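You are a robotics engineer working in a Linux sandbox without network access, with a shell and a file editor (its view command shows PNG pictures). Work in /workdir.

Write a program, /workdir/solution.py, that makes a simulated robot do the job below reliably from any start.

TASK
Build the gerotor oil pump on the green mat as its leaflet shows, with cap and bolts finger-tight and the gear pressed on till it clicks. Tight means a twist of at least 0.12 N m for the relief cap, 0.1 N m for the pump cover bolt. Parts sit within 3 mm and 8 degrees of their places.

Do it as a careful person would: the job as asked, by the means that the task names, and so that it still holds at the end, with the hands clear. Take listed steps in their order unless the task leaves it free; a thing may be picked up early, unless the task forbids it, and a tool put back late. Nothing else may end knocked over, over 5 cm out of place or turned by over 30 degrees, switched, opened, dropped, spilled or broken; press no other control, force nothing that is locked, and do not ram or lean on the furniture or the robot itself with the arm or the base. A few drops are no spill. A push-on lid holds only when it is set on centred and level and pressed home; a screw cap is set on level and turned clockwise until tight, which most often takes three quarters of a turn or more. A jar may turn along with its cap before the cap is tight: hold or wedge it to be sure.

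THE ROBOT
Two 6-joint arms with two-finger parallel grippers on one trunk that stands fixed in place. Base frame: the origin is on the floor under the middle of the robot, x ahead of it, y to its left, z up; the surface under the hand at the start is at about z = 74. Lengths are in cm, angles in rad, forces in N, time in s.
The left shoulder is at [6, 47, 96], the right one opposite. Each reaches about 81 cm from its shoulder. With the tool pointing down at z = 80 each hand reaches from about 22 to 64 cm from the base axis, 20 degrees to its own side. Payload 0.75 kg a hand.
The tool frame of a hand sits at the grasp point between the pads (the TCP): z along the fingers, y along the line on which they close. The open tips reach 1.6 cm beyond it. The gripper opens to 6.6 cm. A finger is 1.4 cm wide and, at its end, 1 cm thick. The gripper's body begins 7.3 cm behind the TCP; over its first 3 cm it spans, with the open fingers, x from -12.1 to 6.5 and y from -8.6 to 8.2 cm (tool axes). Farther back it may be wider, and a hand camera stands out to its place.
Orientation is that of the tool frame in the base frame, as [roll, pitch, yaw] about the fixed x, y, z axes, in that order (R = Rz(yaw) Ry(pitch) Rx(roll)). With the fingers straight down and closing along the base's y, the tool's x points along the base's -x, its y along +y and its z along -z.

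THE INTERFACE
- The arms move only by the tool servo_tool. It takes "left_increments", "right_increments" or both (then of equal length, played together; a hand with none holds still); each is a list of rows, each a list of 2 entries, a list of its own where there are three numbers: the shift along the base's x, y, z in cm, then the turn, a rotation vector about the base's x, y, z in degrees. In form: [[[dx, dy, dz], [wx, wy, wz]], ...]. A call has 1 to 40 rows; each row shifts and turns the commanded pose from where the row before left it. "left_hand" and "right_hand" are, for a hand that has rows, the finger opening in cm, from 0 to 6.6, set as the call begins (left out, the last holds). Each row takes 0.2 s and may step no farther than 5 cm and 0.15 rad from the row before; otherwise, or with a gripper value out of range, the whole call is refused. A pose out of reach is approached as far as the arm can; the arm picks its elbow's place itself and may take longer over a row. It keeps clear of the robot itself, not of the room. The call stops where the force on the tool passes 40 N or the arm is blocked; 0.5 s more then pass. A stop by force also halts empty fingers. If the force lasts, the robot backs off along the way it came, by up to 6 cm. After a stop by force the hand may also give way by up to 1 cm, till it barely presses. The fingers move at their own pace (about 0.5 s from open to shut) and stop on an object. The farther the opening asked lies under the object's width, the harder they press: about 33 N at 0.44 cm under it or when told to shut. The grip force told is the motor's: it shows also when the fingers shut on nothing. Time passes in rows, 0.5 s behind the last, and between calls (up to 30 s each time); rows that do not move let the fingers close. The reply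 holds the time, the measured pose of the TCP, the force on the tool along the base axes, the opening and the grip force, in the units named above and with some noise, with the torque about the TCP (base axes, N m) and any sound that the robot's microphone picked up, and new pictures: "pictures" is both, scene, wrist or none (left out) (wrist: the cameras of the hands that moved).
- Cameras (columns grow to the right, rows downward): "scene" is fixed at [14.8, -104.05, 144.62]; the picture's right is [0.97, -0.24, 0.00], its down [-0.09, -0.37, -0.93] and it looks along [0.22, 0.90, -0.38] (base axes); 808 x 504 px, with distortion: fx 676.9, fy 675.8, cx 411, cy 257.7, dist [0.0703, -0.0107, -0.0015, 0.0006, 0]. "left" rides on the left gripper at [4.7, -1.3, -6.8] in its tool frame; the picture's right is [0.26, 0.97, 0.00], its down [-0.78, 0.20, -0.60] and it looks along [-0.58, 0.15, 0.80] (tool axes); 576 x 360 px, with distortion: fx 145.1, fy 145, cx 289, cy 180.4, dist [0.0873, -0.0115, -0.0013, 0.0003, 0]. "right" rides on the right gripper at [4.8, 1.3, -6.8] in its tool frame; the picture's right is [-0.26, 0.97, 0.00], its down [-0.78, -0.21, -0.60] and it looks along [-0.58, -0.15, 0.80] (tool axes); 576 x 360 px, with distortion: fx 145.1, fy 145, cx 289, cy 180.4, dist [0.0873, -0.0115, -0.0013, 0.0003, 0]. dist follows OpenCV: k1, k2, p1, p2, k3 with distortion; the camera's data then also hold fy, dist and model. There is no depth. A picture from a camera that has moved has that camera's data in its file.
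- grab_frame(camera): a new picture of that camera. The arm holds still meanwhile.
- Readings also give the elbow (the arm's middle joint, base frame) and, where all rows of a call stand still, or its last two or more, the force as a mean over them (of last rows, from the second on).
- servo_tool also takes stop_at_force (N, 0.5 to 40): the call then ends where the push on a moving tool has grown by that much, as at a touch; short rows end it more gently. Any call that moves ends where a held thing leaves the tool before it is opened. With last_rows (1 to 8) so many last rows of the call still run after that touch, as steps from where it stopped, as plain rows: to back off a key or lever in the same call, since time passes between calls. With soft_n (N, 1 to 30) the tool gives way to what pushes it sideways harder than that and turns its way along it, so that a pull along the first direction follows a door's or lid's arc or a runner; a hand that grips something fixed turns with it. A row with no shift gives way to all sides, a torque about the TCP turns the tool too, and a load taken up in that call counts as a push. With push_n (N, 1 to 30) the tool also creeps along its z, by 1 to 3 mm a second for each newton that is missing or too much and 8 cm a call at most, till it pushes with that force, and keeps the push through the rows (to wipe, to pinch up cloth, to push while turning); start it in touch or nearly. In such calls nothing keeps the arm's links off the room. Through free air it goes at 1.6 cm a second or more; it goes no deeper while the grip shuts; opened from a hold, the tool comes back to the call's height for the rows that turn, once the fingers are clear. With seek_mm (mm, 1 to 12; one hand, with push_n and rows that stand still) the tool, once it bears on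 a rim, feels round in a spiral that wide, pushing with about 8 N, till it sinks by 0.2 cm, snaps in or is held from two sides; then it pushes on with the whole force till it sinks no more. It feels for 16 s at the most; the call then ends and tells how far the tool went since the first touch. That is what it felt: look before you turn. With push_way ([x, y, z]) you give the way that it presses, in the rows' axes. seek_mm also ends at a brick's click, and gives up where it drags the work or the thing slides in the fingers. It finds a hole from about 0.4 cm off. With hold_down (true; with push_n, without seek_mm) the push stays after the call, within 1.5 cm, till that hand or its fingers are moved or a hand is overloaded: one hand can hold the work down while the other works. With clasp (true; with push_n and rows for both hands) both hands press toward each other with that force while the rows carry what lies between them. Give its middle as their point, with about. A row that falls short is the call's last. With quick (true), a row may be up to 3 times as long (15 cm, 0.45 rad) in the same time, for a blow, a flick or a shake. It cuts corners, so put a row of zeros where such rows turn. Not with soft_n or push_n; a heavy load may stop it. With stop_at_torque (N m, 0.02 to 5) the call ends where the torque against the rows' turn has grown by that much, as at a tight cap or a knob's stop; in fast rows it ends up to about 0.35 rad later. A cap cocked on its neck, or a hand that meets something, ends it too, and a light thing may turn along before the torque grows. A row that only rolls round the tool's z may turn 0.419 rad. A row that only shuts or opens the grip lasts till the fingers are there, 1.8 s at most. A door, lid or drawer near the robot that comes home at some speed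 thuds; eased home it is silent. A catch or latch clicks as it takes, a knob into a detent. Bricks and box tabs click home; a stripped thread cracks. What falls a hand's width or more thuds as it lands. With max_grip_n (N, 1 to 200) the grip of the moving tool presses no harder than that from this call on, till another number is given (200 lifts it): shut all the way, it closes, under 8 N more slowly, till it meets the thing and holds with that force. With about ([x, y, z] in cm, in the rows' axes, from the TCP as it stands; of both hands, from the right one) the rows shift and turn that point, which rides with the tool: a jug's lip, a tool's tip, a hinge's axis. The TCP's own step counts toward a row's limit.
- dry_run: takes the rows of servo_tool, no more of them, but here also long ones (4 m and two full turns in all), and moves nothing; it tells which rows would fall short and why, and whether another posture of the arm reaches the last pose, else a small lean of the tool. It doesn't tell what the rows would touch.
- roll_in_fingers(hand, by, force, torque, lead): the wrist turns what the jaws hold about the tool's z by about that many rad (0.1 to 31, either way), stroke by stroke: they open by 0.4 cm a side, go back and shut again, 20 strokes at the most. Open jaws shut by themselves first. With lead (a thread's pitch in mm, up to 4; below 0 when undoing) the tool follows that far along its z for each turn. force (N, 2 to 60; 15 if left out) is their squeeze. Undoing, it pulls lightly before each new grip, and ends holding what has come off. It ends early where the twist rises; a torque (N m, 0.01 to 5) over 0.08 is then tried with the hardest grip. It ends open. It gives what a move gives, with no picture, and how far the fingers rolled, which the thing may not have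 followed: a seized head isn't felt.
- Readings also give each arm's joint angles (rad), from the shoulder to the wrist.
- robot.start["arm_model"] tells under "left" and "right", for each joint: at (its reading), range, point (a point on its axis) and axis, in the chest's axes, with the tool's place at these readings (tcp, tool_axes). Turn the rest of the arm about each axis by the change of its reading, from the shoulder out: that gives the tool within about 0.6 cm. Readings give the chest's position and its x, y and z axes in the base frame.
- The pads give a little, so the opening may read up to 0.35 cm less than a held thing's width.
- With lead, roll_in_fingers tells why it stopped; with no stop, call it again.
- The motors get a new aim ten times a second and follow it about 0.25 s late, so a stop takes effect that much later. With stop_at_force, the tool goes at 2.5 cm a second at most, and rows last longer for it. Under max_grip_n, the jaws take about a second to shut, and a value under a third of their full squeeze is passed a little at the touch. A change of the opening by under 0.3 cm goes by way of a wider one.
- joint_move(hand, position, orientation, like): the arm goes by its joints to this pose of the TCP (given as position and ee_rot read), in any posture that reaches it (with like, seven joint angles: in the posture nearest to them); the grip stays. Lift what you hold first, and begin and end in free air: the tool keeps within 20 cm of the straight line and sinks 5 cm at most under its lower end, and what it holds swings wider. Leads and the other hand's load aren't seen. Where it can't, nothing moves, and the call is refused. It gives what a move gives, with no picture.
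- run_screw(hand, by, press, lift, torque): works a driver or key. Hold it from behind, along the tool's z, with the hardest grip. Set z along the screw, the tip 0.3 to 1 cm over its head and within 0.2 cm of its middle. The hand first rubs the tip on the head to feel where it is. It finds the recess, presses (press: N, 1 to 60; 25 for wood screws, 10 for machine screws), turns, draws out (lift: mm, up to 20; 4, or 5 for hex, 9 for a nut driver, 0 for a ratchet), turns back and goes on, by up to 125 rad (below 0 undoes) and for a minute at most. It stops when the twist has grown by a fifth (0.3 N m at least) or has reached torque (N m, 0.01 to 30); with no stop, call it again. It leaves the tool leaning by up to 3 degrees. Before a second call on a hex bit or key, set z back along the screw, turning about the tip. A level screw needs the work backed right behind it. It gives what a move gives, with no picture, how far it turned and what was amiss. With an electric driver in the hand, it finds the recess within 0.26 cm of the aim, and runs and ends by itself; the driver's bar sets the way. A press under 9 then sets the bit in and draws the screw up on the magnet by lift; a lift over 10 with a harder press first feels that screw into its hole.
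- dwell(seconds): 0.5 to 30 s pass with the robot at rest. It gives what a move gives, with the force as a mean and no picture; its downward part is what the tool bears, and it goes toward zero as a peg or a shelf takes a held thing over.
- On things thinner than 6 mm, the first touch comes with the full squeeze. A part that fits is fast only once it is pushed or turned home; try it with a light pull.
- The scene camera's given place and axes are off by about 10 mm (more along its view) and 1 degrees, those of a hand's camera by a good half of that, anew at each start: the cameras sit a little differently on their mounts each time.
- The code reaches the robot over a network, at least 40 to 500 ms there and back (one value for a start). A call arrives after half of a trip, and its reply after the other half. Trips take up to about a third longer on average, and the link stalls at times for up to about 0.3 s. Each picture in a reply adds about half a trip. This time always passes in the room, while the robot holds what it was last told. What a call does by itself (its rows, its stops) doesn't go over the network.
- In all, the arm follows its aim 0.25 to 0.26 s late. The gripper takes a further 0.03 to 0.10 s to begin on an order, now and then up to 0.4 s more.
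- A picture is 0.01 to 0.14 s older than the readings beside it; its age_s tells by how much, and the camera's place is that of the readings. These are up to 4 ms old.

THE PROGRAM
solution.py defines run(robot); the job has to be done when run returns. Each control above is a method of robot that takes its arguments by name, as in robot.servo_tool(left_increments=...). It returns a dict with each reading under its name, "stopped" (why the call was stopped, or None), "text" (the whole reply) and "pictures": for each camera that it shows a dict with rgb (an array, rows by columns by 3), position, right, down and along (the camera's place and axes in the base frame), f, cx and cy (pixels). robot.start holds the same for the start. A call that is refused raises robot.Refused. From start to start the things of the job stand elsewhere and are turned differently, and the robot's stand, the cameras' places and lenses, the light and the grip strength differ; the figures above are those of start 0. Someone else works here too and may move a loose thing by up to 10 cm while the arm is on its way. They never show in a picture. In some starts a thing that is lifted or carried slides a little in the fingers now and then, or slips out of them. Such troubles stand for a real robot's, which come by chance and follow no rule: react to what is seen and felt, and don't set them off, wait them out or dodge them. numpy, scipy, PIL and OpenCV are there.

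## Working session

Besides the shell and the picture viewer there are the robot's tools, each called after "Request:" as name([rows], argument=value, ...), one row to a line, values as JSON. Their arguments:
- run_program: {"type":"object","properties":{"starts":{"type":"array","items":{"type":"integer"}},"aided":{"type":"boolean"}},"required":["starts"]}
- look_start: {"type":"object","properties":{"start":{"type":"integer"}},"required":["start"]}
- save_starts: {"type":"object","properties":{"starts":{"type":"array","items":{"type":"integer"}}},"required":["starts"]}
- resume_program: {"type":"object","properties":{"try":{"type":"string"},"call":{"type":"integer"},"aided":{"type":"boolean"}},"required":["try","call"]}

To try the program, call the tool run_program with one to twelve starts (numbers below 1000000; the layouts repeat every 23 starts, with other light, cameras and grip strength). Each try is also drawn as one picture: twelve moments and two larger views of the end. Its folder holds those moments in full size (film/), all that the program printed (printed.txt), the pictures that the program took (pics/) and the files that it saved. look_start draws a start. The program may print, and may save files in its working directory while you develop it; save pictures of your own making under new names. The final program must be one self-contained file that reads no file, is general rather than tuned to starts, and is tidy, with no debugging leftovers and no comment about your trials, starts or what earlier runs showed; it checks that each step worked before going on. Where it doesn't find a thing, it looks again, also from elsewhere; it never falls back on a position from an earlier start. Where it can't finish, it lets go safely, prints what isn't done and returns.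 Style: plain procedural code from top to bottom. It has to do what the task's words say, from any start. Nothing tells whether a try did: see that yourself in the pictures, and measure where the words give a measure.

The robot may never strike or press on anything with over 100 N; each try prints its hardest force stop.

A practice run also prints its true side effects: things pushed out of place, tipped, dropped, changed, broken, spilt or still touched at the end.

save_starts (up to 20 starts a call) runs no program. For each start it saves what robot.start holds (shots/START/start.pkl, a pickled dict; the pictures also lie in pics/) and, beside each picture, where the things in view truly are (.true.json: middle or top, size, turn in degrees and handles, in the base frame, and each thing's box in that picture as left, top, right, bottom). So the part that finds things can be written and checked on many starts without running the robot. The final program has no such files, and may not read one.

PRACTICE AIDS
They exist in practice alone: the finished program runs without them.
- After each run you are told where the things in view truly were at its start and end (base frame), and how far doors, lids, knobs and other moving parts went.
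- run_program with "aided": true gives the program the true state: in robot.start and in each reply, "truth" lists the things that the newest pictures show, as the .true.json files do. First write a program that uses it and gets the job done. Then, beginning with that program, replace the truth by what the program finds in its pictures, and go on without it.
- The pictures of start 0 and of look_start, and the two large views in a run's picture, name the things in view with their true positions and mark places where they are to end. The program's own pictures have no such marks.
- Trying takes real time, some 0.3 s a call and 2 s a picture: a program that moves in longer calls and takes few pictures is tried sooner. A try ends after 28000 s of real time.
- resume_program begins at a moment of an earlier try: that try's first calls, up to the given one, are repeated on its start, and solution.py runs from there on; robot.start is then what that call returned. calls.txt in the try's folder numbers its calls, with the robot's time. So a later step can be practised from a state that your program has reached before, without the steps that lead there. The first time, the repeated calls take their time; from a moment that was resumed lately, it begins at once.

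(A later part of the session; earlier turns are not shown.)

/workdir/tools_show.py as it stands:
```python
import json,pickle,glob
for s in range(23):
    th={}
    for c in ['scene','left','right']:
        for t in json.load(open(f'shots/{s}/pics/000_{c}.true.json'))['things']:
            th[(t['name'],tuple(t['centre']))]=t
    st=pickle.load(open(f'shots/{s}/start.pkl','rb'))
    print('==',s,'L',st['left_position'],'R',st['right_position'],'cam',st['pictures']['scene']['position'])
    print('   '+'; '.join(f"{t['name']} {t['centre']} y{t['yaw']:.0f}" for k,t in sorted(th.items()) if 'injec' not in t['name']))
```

```bash
cd /workdir && cat src/s6_move.py src/s7_plan.py; echo ------; cat solution.py; echo -----; cat dev/drv.py dev/show.py
```

```text
# ---------------------------------------------------------------- moving an arm
# Each joint follows its command only outside a dead band. Its slack is where the command stands within that band.

DOWN = np.diag([-1.0, 1.0, -1.0])
BAND = np.array([0.0012, 0.018, 0.005, 0.0018, 0.0018, 0.0015])
STILL = [[0.0, 0.0, 0.0], [0.0, 0.0, 0.0]]
WIDE = 6.6


def call(control, **arguments):
    reply = getattr(world["robot"], control)(**arguments)
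    take_readings(reply)
    return reply


def servo(hand, rows, opening=None, **options):
    if opening is not None:
        options[hand + "_hand"] = float(np.clip(opening, 0, WIDE))
    return call("servo_tool", **{hand + "_increments": rows}, **options)


def tool_pose(tips, facing, tilt=0.0):
    """The tool with its fingertips at a point, its camera looking along a heading and its fingers tilted that way."""
    return frame(tips, turn(UP * facing) @ turn((0, -tilt, 0)) @ DOWN) @ frame(-TIP)


def facing_of(tool):
    return np.arctan2(-tool[0, 1], tool[1, 1])


def from_shoulder(hand, point):
    """How far a point lies from the shoulder, level, and along which heading."""
    x, y = point[:2] - world[hand]["chain"]["points"][1, :2]
    return np.hypot(x, y), np.arctan2(y, x)


def joints_for(hand, goal, margin=0.0):
    """The readings at which the tool truly stands at the goal, or None if the arm can't get there."""
    arm = world[hand]
    bearing = from_shoulder(hand, goal[:3, 3])[1]
    seed = np.array([-bearing, 0.7, 1.2, 0.0, 1.1, wrap(facing_of(goal) - bearing)])
    joints = solve_joints(arm["chain"], goal @ inverse(world["pose"][hand + " play"] @ world["pose"][hand]), seed)
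    if joints is None:
        return None
    joints = joints - arm["error"]
    low, high = arm["chain"]["range"].T
    return joints if (joints > low + 0.08 + margin).all() and (joints < high - 0.05).all() else None


def turn_joints(hand, change, pace=2.5, free=True, boost=0.0, **options):
    """Turns the joints by so much, taking up their slack first. In free air no slack can exceed its band."""
    arm = world[hand]
    start, way = arm["joints"], np.sign(change) * (np.abs(change) > 1e-4)
    extra = way * (np.maximum(0, 0.9 * BAND - way * arm["slack"]) + boost * BAND)
    aim = start + arm["slack"]
    span = gap(forward(arm["chain"], aim)[0], forward(arm["chain"], aim + change)[0])
    turned = max(np.abs(change).max(), length(span[3:]))
    count = int(max(length(span[:3]) / pace, turned / 0.08)) + 1
    for _ in range(3):
        poses = [forward(arm["chain"], aim + (extra + change * row / count) * (row > 0))[0] for row in range(count + 1)]
        steps = np.array([gap(a, b) for a, b in zip(poses, poses[1:])])
        count = int(np.ceil(count * max(1, np.linalg.norm(steps[1:, 3:], axis=1).max(initial=0) / 0.085)))
    if length(steps[0, :3]) > 4.5 or length(steps[0, 3:]) > 0.14:
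        steps = np.vstack([np.tile(steps[0] / 4, (4, 1)), steps[1:]])
    rows = [[step[:3].tolist(), np.degrees(step[3:]).tolist()] for step in steps]
    for first in range(0, len(rows), 40):
        reply = servo(hand, rows[first:first + 40], **options)
        if reply["stopped"]:
            arm["slack"] = np.zeros(6)
            return reply
    moved = arm["joints"] - start
    slack = arm["slack"] + extra + change - moved
    if free:
        slack = np.where(way * moved > 0.004, way * BAND, np.clip(slack, -BAND, BAND))
    arm["slack"] = slack
    return reply


def move(hand, goal, **options):
    joints = joints_for(hand, goal)
    if joints is None:
        raise RuntimeError(f"the {hand} arm can't reach a pose")
    return turn_joints(hand, joints - world[hand]["joints"], **options)


def miss_of(hand, goal, point=TIP):
    """The shift that a point of the tool lacks, and the turn that the tool lacks, to a goal."""
    return gap(where(hand) @ frame(point), goal @ frame(point))


def settle(hand, goal, point=TIP, tolerance=0.06, tries=5):
    """Creeps up on a goal until a point of the tool is within the tolerance of its place sideways."""
    arm = world[hand]
    allowed = np.array([tolerance, tolerance, max(0.12, tolerance), 0.018, 0.018, tolerance / 7])
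    stuck = np.zeros(6)
    for _ in range(tries):
        miss = miss_of(hand, goal, point) / allowed
        if max(length(miss[:2]), np.abs(miss).max()) < 1:
            return
        pose, rates = forward(arm["chain"], arm["joints"] + arm["error"])
        rates[:3] += np.cross(rates[3:].T, pose[:3, :3] @ point).T
        rates /= allowed[:, None]
        change = np.linalg.solve(rates.T @ rates + np.eye(6), rates.T @ miss)
        for joint in (2, 1, 5, 3, 0):
            others = rates * (np.arange(6) != joint)
            without = np.linalg.solve(others.T @ others + np.eye(6), others.T @ miss)
            if length(others @ without - miss) < 0.7:
                rates, change = others, without
        start = arm["joints"]
        turn_joints(hand, 0.85 * change, boost=0.2 * stuck)
        stuck = (np.sign(change) * (arm["joints"] - start) < 0.25 * np.abs(change)) * 1.0


def look(hand, names=THINGS):
    """Takes a picture with the hand's camera and tells which of these things it shows in their places."""
    view = hand_view(hand, servo(hand, [STILL], pictures="wrist"))
    return [name for name in names if known(name) and measure(view, name)]
# ---------------------------------------------------------------- grips, reach and room

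WRIST, REACH = 20.0, 59.0


def grips_of(name):
    """Ways to hold a part, in its own frame: where the fingertips go, the hand's facing, and the width."""
    kind = name.rstrip(" 12")
    if kind == "body":
        rims = [(angle, 4.0 - 2.865 - ECCENTRIC * np.cos(angle)) for angle in np.radians([-90, 28, 44, 60, 120, 136, 152])]
        return [(heading(angle) * (4.0 - width / 2) + UP * 1.6, angle + side * np.pi / 2, width)
                for angle, width in rims for side in (-1, 1)]
    height, width, facings = {
        "outer rotor": (0.6, 5.5, range(0, 360, 12)), "inner rotor": (2.1, 1.2, range(0, 360, 12)),
        "plunger": (0.65, 1.2, range(0, 360, 12)), "spring": (1.35, 1.1, range(0, 360, 12)),
        "gear": (1.05, 2.18, range(0, 360, 12)), "cap": (0.4, 2.17, range(0, 360, 60)), "bolt": (0.3, 1.3, range(0, 360, 60)),
        "cover": (0.85, 2.76, [0, 70, 90, 110, 180, 250, 270, 290])}[kind]
    return [(UP * height, np.radians(facing), width) for facing in facings]


def grip_pose(pose, grip, tilt):
    """The tool's pose for a grip on an upright part. Tilted tips stand a little higher and farther on."""
    point, facing, _ = grip
    facing += yaw_of(pose)
    return tool_pose(carry(pose, point) + np.sin(tilt) * (0.3 * UP + 0.3 * heading(facing)), facing, tilt)


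def opening_for(grip):
    return min(WIDE, grip[2] + 1.3)


def stretch_of(hand, tool):
    """How far the wrist is from the shoulder."""
    return length(carry(tool, -WRIST * UP) - world[hand]["chain"]["points"][1])


def raised(hand, tool, height):
    """The tool so much higher, and drawn toward the shoulder if it would be out of reach there."""
    tool = frame(UP * height) @ tool
    beyond = max(0.0, stretch_of(hand, tool) - REACH - 0.3)
    return frame(-1.1 * beyond * heading(from_shoulder(hand, tool[:3, 3])[1])) @ tool


def held_by(hand):
    return [name for name in THINGS if known(name) and world["parent"][name] == hand]


def obstacles(skip=()):
    """Points on everything that the gripper must not hit."""
    return np.vstack([world["walls"]] + [carry(where(name), shape_of(name)["edges"][::3, :3]) for name in THINGS
                                         if known(name) and name not in skip and world["parent"][name] not in HANDS])


def room_round(tool, boxes, points):
    """The least distance from boxes in the tool's frame to the points, or from all but the fingers to the mat."""
    local = carry(inverse(tool), points)
    local = local[(np.abs(local - (0, 0, -6)) < 17).all(1), None]
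    outside = np.maximum(np.maximum(boxes[:, :, 0] - local, local - boxes[:, :, 1]), 0)
    lowest = tool[2, 3] + (boxes[8:12] * tool[2, :3, None]).min(2).sum(1).min()
    return min(np.linalg.norm(outside, axis=2).min(initial=9), lowest - MAT)


def travel(hand, goal, opening=None):
    """Goes up, across and down to a pose in free air, no higher than it takes to clear everything on the way."""
    arm, start, points = world[hand], where(hand), obstacles()
    boxes = gripper_boxes(max(arm["opening"], opening or 0))
    for name in held_by(hand):
        outline = carry(world["pose"][name], shape_of(name)["edges"][:, :3])
        boxes = np.vstack([boxes, np.c_[outline.min(0), outline.max(0)][None]])
    for level in max(start[2, 3], goal[2, 3]) + np.arange(0, 14, 1.5):
        ends = [raised(hand, pose, level - pose[2, 3]) for pose in (start, goal)]
        joints = [joints_for(hand, pose) for pose in ends]
        if joints[0] is None or joints[1] is None:
            continue
        if all(room_round(forward(arm["chain"], step + arm["error"])[0], boxes, points) > 1.5 for step in np.linspace(*joints, 16)):
            break
    if level > start[2, 3] + 0.5:
        move(hand, ends[0], pace=1.5)
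    if level > goal[2, 3] + 0.5:
        move(hand, ends[1], opening=opening)
    move(hand, goal, pace=2.5 if level <= goal[2, 3] + 0.5 else 1.5, opening=opening)


def grip_choices(hand, name, tilts):
    """(cost, grip, tilt) for each grip with which the hand gets at the part, the best first."""
    pose, points, choices = where(name), obstacles([name] + ["rack"] * (name in RACKED)), []
    bearing = from_shoulder(hand, pose[:3, 3])[1]
    for grip in grips_of(name):
        aside = abs(wrap(grip[1] + yaw_of(pose) - bearing))
        for tilt in tilts:
            tool = grip_pose(pose, grip, tilt)
            if aside > (0.8 if tilt else 1.9) or stretch_of(hand, tool) > REACH:
                continue
            room = room_round(tool, gripper_boxes(opening_for(grip)), points)
            if room > 0.25:
                cost = 3 * tilt + 0.3 * aside + 0.5 / min(room, 2) + 0.1 * max(0, stretch_of(hand, tool) - 56)
                choices.append((cost, grip, tilt))
    return sorted(choices, key=lambda choice: choice[0])
------
import sys; sys.path.insert(0,'/workdir/dev')
from drv import *
import drv
def setup(robot,h):
    start_world(robot); seed(start_no())
    o='left' if h=='right' else 'right'; sg=1 if h=='left' else -1
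    move(o,tool_pose((24,-sg*34,104),sg*0.7))
    R=[]
    for p in ((36,sg*14,94),(46,sg*20,92),(40,sg*8,90)):
        move(h,tool_pose(p,0.0,0.15)); R.append(servo(h,[STILL],pictures='wrist'))
    world[h]['mount'],sc=find_mount([r['pictures'][h] for r in R],world[h]['mount'],world[h]['opening']); print('mount',sc,world[h]['mount'][:3,3])
    for p in ((40,sg*8,90),(36,sg*14,88)):
        move(h,tool_pose(p,0.0,0.15)); look(h); print(np.degrees(world[h]['error']),world['pose'][h][:3,3])
def st(h,t=''):
    r=D['last']; print('  ',t,'call',D['calls'],'tip',carry(where(h),TIP),'F',r[h+'_force'],'T',r[h+'_ft_torque'],'w',r[h+'_gripper_width'],r[h+'_gripper_force'])
def inhand(h,n):
    P=world['pose'][n]; print('   in hand',n,P[:3,3],'axis',P[:3,2],'sd',np.sqrt(np.diag(world['spread'])[slot(n)]))
def pick(h,n):
    print('== pick',n); D['only']=['body',n,'cover']
    c,grip,tilt=grip_choices(h,n,np.radians([0,8,14,20,26,32,38,44]))[0]; print('grip',c,grip,np.degrees(tilt))
    G=lambda z:raised(h,grip_pose(where(n),grip,tilt),z)
    top=shape_of(n)['bounds'][1,2]-grip[0][2]
    travel(h,G(top+3),opening_for(grip)); doubt(n,[.3,.3,0,0,0,.05]); look(h)
    move(h,G(min(top,1.3)+.6),pace=1); look(h); settle(h,G(min(top,1.3)+.6),tolerance=.1); print('miss',miss_of(h,G(1.9)))
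    move(h,G(0),pace=.6); settle(h,G(0),tolerance=.1,tries=3); print('miss',miss_of(h,G(0))); look(h); print('miss',miss_of(h,G(0))); tr(n)
    servo(h,[STILL]*3,0); st(h,'shut'); attach(n,h); inhand(h,n); doubt(n,[.1,.1,.05,.01,.01,.05]); look(h); inhand(h,n); tr(n)
    T=where(h)
    for z in (.6,1.8,3.5): move(h,raised(h,T,z),pace=.6); st(h,'lift')
    doubt(n,[.03,.03,.03,.01,.01,.02]); look(h); inhand(h,n); tr(n,'rack')
    return grip,tilt
def insert(h,n,spot,entry,depth,facing,seek=True):
    """spot: pose in the body; entry: height over spot at which it first touches"""
    print('== insert',n)
    low=shape_of(n)['bounds'][0,2]
    def G(z):
        T=where('body')@spot()@frame(UP*z)@inverse(world['pose'][n])
        if facing is not None:
            P=(where('body')@spot())[:3,3]; T=frame(P,turn(UP*wrap(facing-facing_of(T))))@frame(-P)@T
        return T
    pt=lambda:carry(world['pose'][n],UP*low)
    travel(h,G(entry+2)); doubt('body',[.1,.1,0,0,0,.02]); look(h); inhand(h,n)
    move(h,G(entry+.5),pace=.8)
    for i in range(3):
        settle(h,G(entry+.4),pt()); look(h); m=miss_of(h,G(entry+.4),pt()); print('miss',m); inhand(h,n); tr(n,'body')
        if length(m[:2])<.07: break
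    for k in range(4):
        z=where(h)[2,3]; move(h,G(max(entry-depth-.1,entry-.3-k*.5)),pace=.3,free=False); st(h,'down'); m=miss_of(h,G(entry-depth),pt()); print('miss',m)
        if m[2]>-.08 or (k and z-where(h)[2,3]<.05): break
    look(h); print('miss',miss_of(h,G(entry-depth),pt())); tr(n,'body')
def put(h,n,xy):
    print('== put',n); T=where(h); P=where(n); az=from_shoulder(h,np.array(xy))[1]
    S=upright(*xy,74,yaw_of(P)+wrap(az-facing_of(T))); G=lambda z:frame(UP*z)@S@inverse(world['pose'][n])
    travel(h,G(2)); look(h); move(h,G(.4),pace=.8); settle(h,G(.4),tolerance=.2)
    for k in range(3):
        z=where(h)[2,3]; move(h,G(-.15),pace=.3,free=False); st(h,'down'); print('miss',miss_of(h,G(0)))
        if k and z-where(h)[2,3]<.05: break
    look(h); tr(n); servo(h,[STILL]*3,world[h]['opening']+1.2); P=where(n); set_node(n,None,upright(*P[:2,3],74,yaw_of(P)),[.3,.3,.02,.002,.002,.1]); T=where(h)
    for z in (.8,4): move(h,raised(h,T,z),pace=1)
    look(h); tr(n)
def release(h,n,pose,s):
    servo(h,[STILL]*3,world[h]['opening']+1.2); set_node(n,'body',pose,s); T=where(h)
    for z in (.8,4): move(h,raised(h,T,z),pace=1)
    doubt('body',[.1,.1,0,0,0,.02]); look(h); tr(n,'body'); print('   in body',world['pose'][n][:3,3],np.degrees(yaw_of(world['pose'][n])))
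def run(robot):
    begin(robot)
    try:
        resume(robot,'011_start6',154); h='left'; az=from_shoulder(h,where('body')[:3,3])[1]
        for n,z in (('plunger',.6),('spring',2.2)): set_node(n,'body',frame((*TOWER,z)),[.04,.04,.03,.01,.01,.01])
        tw=yaw_of(where('body'))+np.pi/2; f=az+np.clip(wrap(tw-az),-1.,1.)
        n='cap'; pick(h,n); put(h,n,(44,24)); pick(h,n); insert(h,n,lambda:frame((*TOWER,NECK_TOP)),0.5,1.4,f)
        for i in range(3):
            r=sol.call('roll_in_fingers',hand=h,by=6.3,force=20,torque=.16,lead=1.5); world[h]['slack']*=0; st(h,'roll')
            if i==0: set_node(n,'body',relate('body',n)[0],[.05,.05,.3,.01,.01,.3])
            doubt('body',[.2,.2,0,0,0,.1]); doubt(n,[0,0,.2,0,0,.4]); look(h); tr(n,'body','spring')
    except Exception: traceback.print_exc(file=sys.stdout)
    finally: end()
-----
"""dev driver: wraps sol with logging"""
import sys,pickle,time,copy,traceback,importlib
import numpy as np, cv2
import sol
from sol import *
np.set_printoptions(suppress=True,precision=2,linewidth=220)
D={'n':0,'pics':[],'truth':{},'calls':0,'t0':time.time(),'quiet':False}
NAMES={'pump body':'body','outer rotor':'outer rotor','inner rotor with shaft':'inner rotor','pump cover':'cover','brass relief plunger':'plunger','red relief spring':'spring','relief cap':'cap','drive gear':'gear'}
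MID={'body':(0,.97,2.05),'outer rotor':(0,0,.7),'inner rotor':(0,0,2.2),'cover':(0,0,1),'plunger':(0,0,.8),'spring':(0,0,1.2),'cap':(0,0,.95),'gear':(0,0,.9),'bolt 1':(0,0,-.2),'bolt 2':(0,0,-.2)}
def note_truth(r):
    for t in r.get('truth') or []:
        n=NAMES.get(t['name'])
        if t['name']=='pump cover bolt':
            c=[b for b in('bolt 1','bolt 2') if known(b)]
            if len(c)==2: n=min(c,key=lambda b:length(where(b)[:3,3]-t['centre']))
        if n: D['truth'][n]=dict(t,call=D['calls'])
def true_pose(n,t=None):
    t=t or D['truth'][n]
    return upright(*t['centre'],np.radians(t['yaw']+(30 if n.startswith(('cap','bolt')) else 0)))@frame(-np.array(MID[n]))
def tr(*names):
    for n in names:
        if n in D['truth'] and known(n):
            t=D['truth'][n]; W=where(n)
            print('   truth',n,t['centre'],'yaw',t['yaw'],'tilt',t['tilt'],'foot',t['foot_top_z'],'| est-true',carry(W,MID[n])-t['centre'],'yaw',round(np.degrees(wrap(yaw_of(W)-yaw_of(true_pose(n)))),1),'lean',round(np.degrees(lean_of(W)),1),'(stale)' if t['call']<D['calls'] else '')
def overlay(view,names,scale=3,size=130):
    cam=view['back']@inverse(where(view['hand']))
    S=[(n,outline_in(view,cam@where(n),shape_of(n),screens_for(view,n,cam@where(n)))) for n in names if known(n)]
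    return (np.clip(view['tone'],0,255).astype(np.uint8),[(n,s['pixels'].astype(np.float32)) for n,s in S])
_call=sol.call
def call(control,**k):
    r=_call(control,**k); D['calls']+=1; D['last']=r; note_truth(r)
    if r.get('stopped'): print('   STOP',D['calls'],r['stopped'])
    if control!='servo_tool' or any(x in k for x in('push_n','seek_mm','stop_at_force','stop_at_torque')) or 'heard' in r['text'] or 'sound' in r['text']:
        print('   TEXT',D['calls'],control,' | '.join(l for l in r['text'].split('\n') if not l.startswith(('left_','right_','chest','time'))))
    return r
sol.call=call
_match=sol.match
def match(view,name):
    f=_match(view,name); view.setdefault('log',[]).append(f"{name}:{f['score']:.2f}/{f['count']:.0f}/{f.get('strain',0):.0f}"); return f
sol.match=match
_hv=sol.hand_view
def hand_view(hand,reply):
    flush()
    v=_hv(hand,reply); D['view']=v; v['n']=D['n']; D['n']+=1; v['call']=D['calls']
    D['snap']=D.get('snap',[]); D['snap'].append({'hand':hand,'picture':reply['pictures'][hand],'world':copy.deepcopy({k:x for k,x in world.items() if k!='robot'}),'call':D['calls'],'truth':reply.get('truth')})
    return v
sol.hand_view=hand_view
def flush():
    v=D.pop('view',None)
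    if v is None: return
    print(f"  pic {v['n']} call {v['call']} {v['hand']}",' '.join(x for x in v.get('log',[])[-14:] if not x.endswith(':0.00/0/0') and (not D.get('only') or x.split(':')[0] in D['only'])))
    D['snap'][-1]['after']=copy.deepcopy({k:x for k,x in world.items() if k!='robot'})
_tr=sol.take_readings
def take_readings(r):
    flush(); _tr(r)
sol.take_readings=take_readings
def begin(robot):
    sys.stdout=open('out.txt','w',buffering=1); D['t0']=time.time()
def end():
    flush(); pickle.dump(D.get('snap',[]),open('snap.pkl','wb')); print('calls',D['calls'],'pics',D['n'],'real',round(time.time()-D['t0']),'cpu',round(time.process_time()),'sim',D.get('last',{}).get('time'))
def truth_init(robot):
    T=robot.start['truth']; s=[1,1,.02,.002,.002,.1]
    for t in T:
        if t['name'] in NAMES: n=NAMES[t['name']]; set_node(n,None,true_pose(n,t),s)
def seed(start):
    st=pickle.load(open(f'/workdir/shots/{start%23}/start.pkl','rb'))
    import json,glob
    seen={}
    for f in sorted(glob.glob(f'/workdir/shots/{start%23}/pics/*.true.json')):
        d=json.load(open(f)); d=d if isinstance(d,list) else d.get('things',d)
        for t in d: seen[(t['name'],tuple(t['centre']))]=t
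    s=[.3,.3,.02,.002,.002,.05]
    for t in seen.values():
        if t['name'] in NAMES: n=NAMES[t['name']]; set_node(n,None,true_pose(n,t),s)
    i=where('inner rotor')[:3,3]
    for k,t in enumerate(sorted([t for t in seen.values() if t['name']=='pump cover bolt'],key=lambda t:length(i-t['centre']))): set_node(f'bolt {k+1}',None,true_pose('bolt 1',t),s)
    set_node('rack',None,upright(i[0],i[1],74,yaw_of(where('spring'))),s)
def start_no():
    import os; return int(os.getcwd().split('start')[-1].split('_')[0])
def resume(robot,run,call):
    import glob
    S=pickle.load(open(glob.glob(f'/workdir/runs/*{run}/snap.pkl')[-1],'rb')); s=[s for s in S if s['call']<=call][-1]
    world.clear(); world.update(s['after'],robot=robot); D['calls']=call; sol.take_readings(robot.start); D['last']=robot.start
import sys,pickle,glob
from sol import *
from view import mont
def load(run):
    return pickle.load(open(glob.glob(f'/workdir/runs/*{run}/snap.pkl')[-1],'rb'))
def restore(s,key='after'):
    import copy
    world.clear(); world.update(copy.deepcopy(s.get(key,s['world']))); return hand_view(s['hand'],{'pictures':{s['hand']:s['picture']}})
def draw(s,c=(288,130),h=(110,90),sc=2.6,key='after',dots=True):
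    v=restore(s,key); cam=v['back']@inverse(where(v['hand']))
    M=np.array([[sc,0,-(c[0]-h[0])*sc],[0,sc,-(c[1]-h[1])*sc]],float)
    im=cv2.warpAffine(s['picture']['rgb'],M,(int(2*h[0]*sc),int(2*h[1]*sc)),flags=cv2.INTER_CUBIC)
    for n,col in zip(THINGS,[(255,0,0),(0,255,255),(255,0,255),(255,128,0),(0,0,255),(255,0,255),(0,90,255),(0,0,255),(0,0,255),(0,255,255),(0,255,255)]):
        if known(n) and dots:
            for p in outline_in(v,cam@where(n),shape_of(n),screens_for(v,n,cam@where(n)))['pixels']:
                q=M@np.r_[p,1]; cv2.circle(im,(int(q[0]*16),int(q[1]*16)),10,col,-1,cv2.LINE_AA,4)
    return im
if __name__=='__main__':
    S=load(sys.argv[1]); ids=[int(a) for a in sys.argv[2].split(',')]; mode=sys.argv[3] if len(sys.argv)>3 else ''
    k={}
    if 'f' in mode: k=dict(c=(288,180),h=(288,180),sc=1)
    if 'w' in mode: k=dict(c=(288,110),h=(200,110),sc=1.5)
    if 'z' in mode: k=dict(c=(288,140),h=(55,50),sc=4.4)
    mont([draw(S[i],dots='n' not in mode,key='world' if 'b' in mode else 'after',**k) for i in ids],min(len(ids),3 if 'z' in mode else 2),'a.png',ids)
```

View /workdir/start0/pics/000_scene.png

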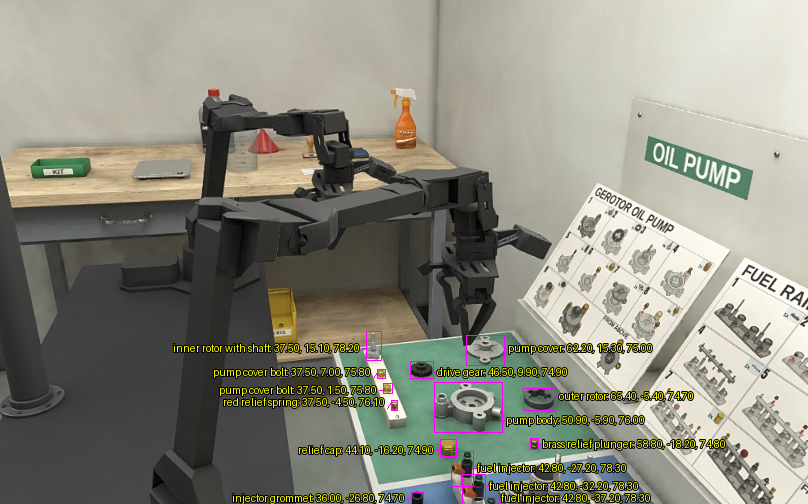

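```bash
cd /workdir && python3 tools_show.py | head -80; ls runs; tail -50 runs/012*/out.txt | cut -c1-420
```

```text
== 0 L [28.11, 7.31, 105.84] R [42.11, -26.24, 103.4] cam [  14.8  -104.05  144.62]
   brass relief plunger [58.8, -18.2, 74.8] y1; drive gear [46.5, 9.9, 74.9] y-49; inner rotor with shaft [37.5, 15.1, 78.2] y-65; outer rotor [65.4, -5.4, 74.7] y160; pump body [50.9, -5.9, 76.0] y86; pump cover [62.2, 15.3, 75.0] y-110; pump cover bolt [37.5, 1.5, 75.8] y-90; pump cover bolt [37.5, 7.0, 75.8] y-90; red relief spring [37.5, -4.5, 76.1] y-90; relief cap [44.1, -16.2, 74.9] y18
== 1 L [34.9, 6.24, 102.12] R [36.39, -20.57, 101.32] cam [ 35.12 -82.24 122.06]
   brass relief plunger [31.9, 2.4, 74.8] y33; drive gear [48.7, -29.7, 74.9] y124; inner rotor with shaft [37.5, 5.1, 78.2] y-65; outer rotor [49.4, 1.5, 74.7] y7; pump body [56.5, -13.0, 76.0] y-64; pump cover [64.3, 3.7, 75.0] y-67; pump cover bolt [37.5, -8.5, 75.8] y-90; pump cover bolt [37.5, -3.0, 75.8] y-90; red relief spring [37.5, -14.5, 76.1] y-90; relief cap [42.0, -17.9, 74.9] y178
== 2 L [32.63, 13.58, 99.66] R [27.47, -9.4, 106.78] cam [  5.97 -10.8  203.38]
   brass relief plunger [52.3, 0.3, 74.8] y-43; drive gear [55.3, -13.4, 74.9] y33; inner rotor with shaft [32.5, 15.1, 78.2] y-65; outer rotor [50.7, 9.5, 74.7] y-153; pump body [42.2, -2.8, 76.0] y175; pump cover [62.2, 13.5, 75.0] y102; pump cover bolt [32.5, 1.6, 75.8] y-90; pump cover bolt [32.5, 7.1, 75.8] y-90; red relief spring [32.5, -4.4, 76.1] y-90; relief cap [27.3, -8.9, 74.9] y59
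== 3 L [38.07, 17.36, 98.68] R [26.34, -12.13, 107.95] cam [-37.96 -53.92 126.26]
   brass relief plunger [51.4, 5.7, 74.8] y84; drive gear [42.7, -21.7, 74.9] y121; inner rotor with shaft [32.5, 10.1, 78.2] y-65; outer rotor [41.0, 10.5, 74.7] y-121; pump body [53.2, -5.3, 76.0] y-47; pump cover [62.3, 13.0, 75.0] y45; pump cover bolt [32.5, -3.5, 75.8] y-90; pump cover bolt [32.5, 2.0, 75.8] y-90; red relief spring [32.5, -9.5, 76.1] y-90; relief cap [53.3, -19.8, 74.9] y21
== 4 L [28.47, 5.83, 108.05] R [31.55, -16.03, 108.13] cam [ 37.28 -83.49 117.76]
   brass relief plunger [32.9, 0.4, 74.8] y-18; drive gear [55.3, -30.2, 74.9] y48; inner rotor with shaft [37.5, 5.1, 78.2] y-65; outer rotor [44.6, 2.9, 74.7] y19; pump body [51.5, -14.1, 76.0] y50; pump cover [56.0, 3.2, 75.0] y65; pump cover bolt [37.5, -8.5, 75.8] y-90; pump cover bolt [37.5, -3.0, 75.8] y-90; red relief spring [37.5, -14.5, 76.1] y-90; relief cap [64.0, -16.4, 74.9] y-99
== 5 L [27.23, 10.08, 106.84] R [32.26, -14.54, 104.98] cam [ -9.05 -47.1  167.33]
   brass relief plunger [61.0, -14.5, 74.8] y-8; drive gear [32.8, -5.5, 74.9] y-177; inner rotor with shaft [37.5, 15.1, 78.2] y-65; outer rotor [46.1, 12.1, 74.7] y-124; pump body [46.7, -17.3, 76.0] y105; pump cover [58.0, 2.1, 75.0] y-119; pump cover bolt [37.5, 1.5, 75.8] y-90; pump cover bolt [37.5, 7.0, 75.8] y-90; red relief spring [37.5, -4.5, 76.1] y-90; relief cap [48.1, -0.6, 74.9] y57
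== 6 L [38.72, 30.25, 103.83] R [34.81, -6.37, 100.36] cam [-45.27 -52.73 185.36]
   brass relief plunger [30.6, -6.2, 74.8] y-97; drive gear [45.5, -9.2, 74.9] y98; inner rotor with shaft [32.5, 25.1, 78.2] y-65; outer rotor [46.3, 26.2, 74.7] y-68; pump body [45.1, 7.0, 76.0] y30; pump cover [59.0, 27.4, 75.0] y179; pump cover bolt [32.5, 11.5, 75.8] y-90; pump cover bolt [32.5, 17.0, 75.8] y-90; red relief spring [32.5, 5.5, 76.1] y-90; relief cap [36.9, -11.1, 74.9] y-17
== 7 L [35.39, 22.41, 107.01] R [35.24, -3.27, 100.22] cam [ 16.45 -81.43 162.78]
   brass relief plunger [39.9, 10.8, 74.8] y180; drive gear [37.4, -6.0, 74.9] y116; inner rotor with shaft [32.5, 25.1, 78.2] y-65; outer rotor [43.4, 18.2, 74.7] y39; pump body [53.6, 3.4, 76.0] y-43; pump cover [57.4, 20.6, 75.0] y178; pump cover bolt [32.5, 11.5, 75.8] y-90; pump cover bolt [32.5, 17.0, 75.8] y-90; red relief spring [32.5, 5.5, 76.1] y-90; relief cap [36.5, 4.5, 74.9] y60
== 8 L [40.26, 26.33, 104.65] R [34.49, -7.8, 100.36] cam [-20.3  -33.21 169.35]
   brass relief plunger [47.8, -14.3, 74.8] y112; drive gear [40.1, 5.9, 74.9] y-86; inner rotor with shaft [32.5, 20.1, 78.2] y-65; outer rotor [40.0, 15.0, 74.7] y13; pump body [52.1, 0.1, 76.0] y99; pump cover [59.8, 19.5, 75.0] y-82; pump cover bolt [32.5, 6.5, 75.8] y-90; pump cover bolt [32.5, 12.0, 75.8] y-90; red relief spring [32.5, 0.5, 76.1] y-90; relief cap [46.7, 16.1, 74.9] y88
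== 9 L [34.96, 5.65, 100.44] R [36.55, -25.16, 105.44] cam [  -4.23 -114.82  128.04]
   brass relief plunger [38.4, -4.5, 74.8] y-84; drive gear [29.7, -31.8, 74.9] y-16; inner rotor with shaft [32.5, 0.1, 78.2] y-65; outer rotor [62.8, -3.0, 74.7] y-127; pump body [60.2, -24.0, 76.0] y-155; pump cover [44.6, -19.4, 75.0] y-88; pump cover bolt [32.5, -13.5, 75.8] y-90; pump cover bolt [32.5, -8.0, 75.8] y-90; red relief spring [32.5, -19.5, 76.1] y-90; relief cap [61.0, -10.6, 74.9] y24
== 10 L [28.34, 6.3, 105.78] R [35.05, -22.86, 100.95] cam [  -2.43 -100.14  142.97]
   brass relief plunger [55.0, -24.5, 74.8] y108; drive gear [46.4, -22.5, 74.9] y108; inner rotor with shaft [42.5, 10.1, 78.2] y-65; outer rotor [51.4, -9.4, 74.7] y3; pump body [66.4, -17.4, 76.0] y-35; pump cover [57.7, 9.3, 75.0] y93; pump cover bolt [42.5, -3.4, 75.8] y-90; pump cover bolt [42.5, 2.1, 75.8] y-90; red relief spring [42.5, -9.4, 76.1] y-90; relief cap [47.1, -15.6, 74.9] y-75
== 11 L [34.9, 6.05, 102.66] R [42.29, -32.26, 99.22] cam [-93.6  -82.54 195.37]
   brass relief plunger [34.8, -25.7, 74.8] y-115; drive gear [50.3, -24.7, 74.9] y-101; inner rotor with shaft [37.5, 5.1, 78.2] y-65; outer rotor [46.8, -3.9, 74.7] y20; pump body [59.9, -9.9, 76.0] y95; pump cover [62.6, 5.6, 75.0] y-72; pump cover bolt [37.5, -8.5, 75.8] y-90; pump cover bolt [37.5, -3.0, 75.8] y-90; red relief spring [37.5, -14.5, 76.1] y-90; relief cap [45.4, -18.4, 74.9] y153
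== 12 L [35.32, 2.11, 95.54] R [40.01, -34.39, 100.03] cam [-11.48 -19.91 204.46]
   brass relief plunger [63.7, -11.7, 74.8] y-17; drive gear [61.9, -20.1, 74.9] y-52; inner rotor with shaft [32.5, 0.1, 78.2] y-65; outer rotor [41.7, -1.8, 74.7] y-163; pump body [46.5, -16.1, 76.0] y-79; pump cover [55.4, -0.1, 75.0] y-22; pump cover bolt [32.5, -13.5, 75.8] y-90; pump cover bolt [32.5, -8.0, 75.8] y-90; red relief spring [32.5, -19.5, 76.1] y-90; relief cap [47.2, -26.4, 74.9] y2
== 13 L [28.75, 3.59, 105.22] R [43.65, -37.35, 106.37] cam [ -15.73 -109.64  146.15]
   brass relief plunger [39.9, -20.6, 74.8] y-105; drive gear [38.7, -29.1, 74.9] y-169; inner rotor with shaft [32.5, 5.1, 78.2] y-65; outer rotor [60.7, -14.5, 74.7] y-162; pump body [49.1, -16.5, 76.0] y-86; pump cover [50.8, 1.2, 75.0] y117; pump cover bolt [32.5, -8.5, 75.8] y-90; pump cover bolt [32.5, -3.0, 75.8] y-90; red relief spring [32.5, -14.5, 76.1] y-90; relief cap [41.1, -5.3, 74.9] y-83
== 14 L [37.36, 18.75, 98.3] R [33.38, -11.77, 102.18] cam [ 30.87 -99.55 181.35]
   brass relief plunger [61.4, 15.4, 74.8] y137; drive gear [59.6, 24.0, 74.9] y178; inner rotor with shaft [30.0, 8.9, 78.2] y-20; oil pump leaflet [73.0, 30.2, 95.3] y-44; outer rotor [36.7, 17.4, 74.7] y114; pump body [51.2, 8.3, 76.0] y-63; pump cover [45.0, 24.0, 75.0] y-40; pump cover bolt [35.7, 3.2, 75.8] y-45; pump cover bolt [39.6, -0.7, 75.8] y-45; red relief spring [43.8, -4.9, 76.1] y-45; relief cap [58.9, -8.1, 74.9] y150
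== 15 L [39.63, 28.37, 101.36] R [28.12, -7.18, 106.09] cam [ 43.35 -53.49 170.25]
   brass relief plunger [54.6, -2.4, 74.8] y103; drive gear [48.6, 0.5, 74.9] y-53; inner rotor with shaft [30.0, 8.9, 78.2] y-20; oil pump leaflet [72.4, 30.2, 95.3] y-46; outer rotor [42.1, 11.7, 74.7] y27; pump body [57.2, 7.9, 76.0] y-38; pump cover [45.9, 25.3, 75.0] y-154; pump cover bolt [35.7, 3.2, 75.8] y-45; pump cover bolt [39.6, -0.7, 75.8] y-45; red relief spring [43.8, -4.9, 76.1] y-45; relief cap [59.6, 22.0, 74.9] y2
== 16 L [34.43, 8.33, 100.76] R [30.68, -17.65, 107.91] cam [-56.26 -33.85 208.12]
   brass relief plunger [27.2, -21.5, 74.8] y50; drive gear [55.3, -18.4, 74.9] y-149; inner rotor with shaft [32.5, 15.1, 78.2] y-65; outer rotor [43.5, 9.7, 74.7] y-19; pump body [46.2, -5.4, 76.0] y-174; pump cover [62.2, 3.5, 75.0] y-94; pump cover bolt [32.5, 1.5, 75.8] y-90; pump cover bolt [32.5, 7.0, 75.8] y-90; red relief spring [32.5, -4.5, 76.1] y-90; relief cap [37.3, -17.7, 74.9] y59
== 17 L [28.72, 3.91, 104.98] R [33.44, -25.2, 107.95] cam [-41.29 -48.51 125.83]
   brass relief plunger [53.0, -8.8, 74.8] y136; drive gear [47.7, -4.6, 74.9] y-8; inner rotor with shaft [37.5, 5.1, 78.2] y-65; outer rotor [45.4, 7.7, 74.7] y-49; pump body [65.6, -15.5, 76.0] y127; pump cover [58.3, -0.9, 75.0] y-1; pump cover bolt [37.5, -8.4, 75.8] y-90; pump cover bolt [37.5, -2.9, 75.8] y-90; red relief spring [37.5, -14.4, 76.1] y-90; relief cap [42.6, -19.4, 74.9] y-27
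== 18 L [30.83, 17.43, 107.33] R [28.01, -7.6, 106.75] cam [-37.08 -46.62 123.31]
   brass relief plunger [39.2, 8.9, 74.8] y71; drive gear [51.7, 18.1, 74.9] y-92; inner rotor with shaft [32.5, 20.1, 78.2] y-65; outer rotor [43.2, 26.4, 74.7] y-128; pump body [43.8, -1.2, 76.0] y174; pump cover [63.2, 13.5, 75.0] y-100; pump cover bolt [32.5, 6.5, 75.8] y-90; pump cover bolt [32.5, 12.0, 75.8] y-90; red relief spring [32.5, 0.5, 76.1] y-90; relief cap [35.3, -14.5, 74.9] y-122
== 19 L [31.93, 15.38, 101.85] R [33.26, -12.14, 103.27] cam [ -6.63 -95.11 133.64]
   brass relief plunger [34.7, -12.1, 74.8] y-12; drive gear [59.8, -2.0, 74.9] y-176; inner rotor with shaft [32.5, 15.1, 78.2] y-65; outer rotor [42.0, 15.1, 74.7] y-110; pump body [47.1, -8.4, 76.0] y122; pump cover [62.7, 11.1, 75.0] y-70; pump cover bolt [32.5, 1.5, 75.8] y-90; pump cover bolt [32.5, 7.0, 75.8] y-90; red relief spring [32.5, -4.5, 76.1] y-90; relief cap [38.1, 4.4, 74.9] y82
== 20 L [32.82, 13.34, 103.12] R [39.26, -14.12, 96.2] cam [-17.4  -60.73 203.31]
   brass relief plunger [51.5, 5.3, 74.8] y-56; drive gear [26.8, 4.2, 74.9] y-109; inner rotor with shaft [32.5, 15.1, 78.2] y-65; outer rotor [41.8, 10.9, 74.7] y22; pump body [54.3, -13.9, 76.0] y102; pump cover [63.1, 12.7, 75.0] y91; pump cover bolt [32.5, 1.6, 75.8] y-90; pump cover bolt [32.5, 7.1, 75.8] y-90; red relief spring [32.5, -4.4, 76.1] y-90; relief cap [51.1, 11.8, 74.9] y122
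== 21 L [32.98, 12.88, 99.67] R [33.29, -11.96, 100.78] cam [ 21.5  -70.9  116.26]
   brass relief plunger [50.1, 13.2, 74.8] y-7; drive gear [64.5, -18.4, 74.9] y-72; inner rotor with shaft [37.5, 15.1, 78.2] y-65; outer rotor [45.0, 16.5, 74.7] y179; pump body [55.2, -1.0, 76.0] y168; pump cover [63.5, 18.3, 75.0] y139; pump cover bolt [37.5, 1.5, 75.8] y-90; pump cover bolt [37.5, 7.0, 75.8] y-90; red relief spring [37.5, -4.5, 76.1] y-90; relief cap [45.5, -18.6, 74.9] y-61
== 22 L [31.44, 16.45, 107.43] R [32.43, -14.31, 105.6] cam [-42.23 -30.31 213.41]
   brass relief plunger [46.8, -7.2, 74.8] y19; drive gear [44.6, -15.5, 74.9] y63; inner rotor with shaft [37.5, 15.1, 78.2] y-65; outer rotor [46.1, 13.7, 74.7] y83; pump body [50.8, 2.2, 76.0] y-96; pump cover [67.7, 12.3, 75.0] y48; pump cover bolt [37.5, 1.5, 75.8] y-90; pump cover bolt [37.5, 7.0, 75.8] y-90; red relief spring [37.5, -4.5, 76.1] y-90; relief cap [51.1, -13.6, 74.9] y34
003_start0
004_start16
005_start11
005_start2
005_start20
006_start8
007_start8
008_start8
009_start6
010_start13
010_start21
010_start6
010_start8
011_start6
012_start6
   in hand cap [0.32 0.05 2.1 ] axis [-0.  0. -1.] sd [0.03 0.03 0.04 0.   0.   0.01]
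   in hand cap [0.28 0.01 2.12] axis [-0. -0. -1.] sd [0.03 0.02 0.05 0.01 0.01 0.02]
   truth cap [44.4, 23.8, 75.0] yaw -1.0 tilt 0 foot [74.1, 76.0] | est-true [ 0.05 -0.02 -0.03] yaw 0.5 lean 0.3 
  pic 11 call 195 left body:0.16/227/5 cap:0.63/78/1
   lift call 196 tip [44.47 23.73 74.62] F [6.4, -4.0, -8.5] T [-0.17, -0.29, -0.05] w 2.11 33.2
   lift call 197 tip [44.5  23.73 76.25] F [9.5, -6.0, -8.4] T [-0.15, -0.33, -0.08] w 2.11 32.9
   lift call 198 tip [44.34 23.73 77.89] F [-3.0, 0.6, -8.1] T [-0.16, -0.33, 0.01] w 2.11 33.8
   in hand cap [0.26 0.02 2.14] axis [-0.   -0.01 -1.  ] sd [0.02 0.02 0.04 0.01 0.01 0.02]
   truth cap [44.3, 23.8, 78.5] yaw -1.0 tilt 0 foot [77.5, 79.5] | est-true [ 0.04  0.01 -0.07] yaw 0.7 lean 0.3 
== insert cap
  pic 12 call 199 left body:0.15/206/7 cap:0.69/78/0
   in hand cap [0.26 0.03 2.15] axis [-0.   -0.01 -1.  ] sd [0.02 0.02 0.03 0.01 0.01 0.02]
  pic 13 call 202 left body:0.13/306/3 cap:0.61/80/1
miss [ 0.04  0.04  0.04  0.01 -0.01 -0.  ]
   in hand cap [0.27 0.04 2.16] axis [-0.01 -0.   -1.  ] sd [0.02 0.02 0.03 0.01 0.01 0.01]
   truth cap [41.8, 10.8, 80.0] yaw 40.0 tilt 1 foot [79.0, 80.9] | est-true [ 0.07 -0.02 -0.1 ] yaw 1.1 lean 0.7 
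   truth body [45.4, 6.7, 76.0] yaw 30.0 tilt 0 foot [74.0, 78.1] | est-true [-1.07 -0.09  0.04] yaw 0.1 lean 0.0 
  pic 14 call 209 left body:0.13/264/6 cap:0.64/80/0
   down call 210 tip [42.02 10.72 79.28] F [3.1, -2.0, 4.1] T [0.19, 0.26, 0.0] w 2.11 32.8
miss [-0.05  0.08 -1.6   0.    0.01  0.  ]
   down call 211 tip [42.   10.76 78.52] F [-2.5, 2.9, 7.0] T [0.29, 0.33, 0.03] w 2.11 33.3
miss [-0.02  0.04 -0.84  0.    0.01 -0.01]
   down call 212 tip [42.03 10.72 78.5 ] F [0.8, -0.9, 16.7] T [0.45, 0.17, 0.03] w 2.11 32.8
miss [-0.05  0.08 -0.82  0.01  0.    0.  ]
miss [-0.05  0.11 -0.84  0.01  0.    0.  ]
   truth cap [41.9, 10.8, 79.0] yaw 40.0 tilt 1 foot [78.1, 80.0] | est-true [ 0.05 -0.08 -0.02] yaw 0.8 lean 0.5 
   truth body [45.4, 6.7, 76.1] yaw 30.0 tilt 0 foot [74.0, 78.1] | est-true [-1.07 -0.09 -0.06] yaw 0.1 lean 0.0 
  pic 15 call 213 left body:0.12/266/6 cap:0.66/81/0
   STOP 214 the arm has no room for the strokes
   TEXT 214 roll_in_fingers fingers rolled: 3.718 | strokes: 5 | stopped: the arm has no room for the strokes
   roll call 214 tip [42.67 10.88 78.45] F [-1.5, 3.1, 0.3] T [-0.37, 0.01, 0.0] w 2.2 18.9
   truth cap [42.8, 10.8, 78.8] yaw 171.0 tilt 0 foot [77.8, 79.7] | est-true [ 0.83 -0.12  0.12] yaw -1.2 lean 1.2 
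   truth body [45.3, 6.6, 76.1] yaw 31.0 tilt 0 foot [74.0, 78.1] | est-true [ 0.02 -0.09 -0.06] yaw -0.2 lean 0.0 
   truth spring [32.5, 5.6, 76.1] yaw -90.0 tilt 0 foot [74.9, 77.3] | est-true [10.31  5.07  1.32] yaw 120.8 lean 0.2 
  pic 16 call 215 left body:0.77/245/14 cover:0.69/75/3 cap:0.25/98/7
   STOP 216 the arm has no room for the strokes
   TEXT 216 roll_in_fingers fingers rolled: 3.072 | strokes: 5 | stopped: the arm has no room for the strokes
   roll call 216 tip [42.58 10.8  74.74] F [-0.9, 2.2, 6.1] T [-0.3, 0.65, -0.14] w 2.52 19.4
   truth cap [42.2, 11.2, 78.8] yaw 25.0 tilt 1 foot [77.8, 79.8] | est-true [ 0.99 -0.2   0.12] yaw 143.6 lean 1.2 
   truth body [44.6, 7.0, 76.2] yaw 29.0 tilt 1 foot [74.0, 78.4] | est-true [ 0.19 -0.2  -0.16] yaw 0.5 lean 0.0 
   truth spring [32.5, 5.6, 76.1] yaw -90.0 tilt 0 foot [74.9, 77.3] | est-true [9.87 5.42 1.32] yaw 119.5 lean 0.2 
  pic 17 call 217 left body:0.62/211/14 cap:0.33/98/14
   STOP 218 the force on the tool changed by as much as was asked; the commanded pose is now the measured one
   TEXT 218 roll_in_fingers stopped: the force on the tool changed by as much as was asked; the commanded pose is now the measured one | fingers rolled: 0.017 | strokes: 1
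   roll call 218 tip [42.33 10.77 74.21] F [-7.7, 9.4, 0.7] T [-0.27, -0.24, 0.0] w 6.57 0.0
   truth cap [42.1, 10.9, 78.7] yaw 28.0 tilt 0 foot [77.7, 79.6] | est-true [ 1.   -0.06  0.22] yaw 142.7 lean 1.2 
   truth body [44.6, 6.8, 76.0] yaw 32.0 tilt 0 foot [74.0, 78.1] | est-true [ 0.25 -0.1   0.04] yaw -0.4 lean 0.0 
   truth spring [32.5, 5.6, 76.1] yaw -90.0 tilt 0 foot [74.9, 77.3] | est-true [9.77 5.23 1.32] yaw 121.6 lean 0.2 
  pic 18 call 219 left body:0.48/219/3 cap:0.22/118/15
calls 219 pics 19 real 273 cpu 23 sim 573.0
```

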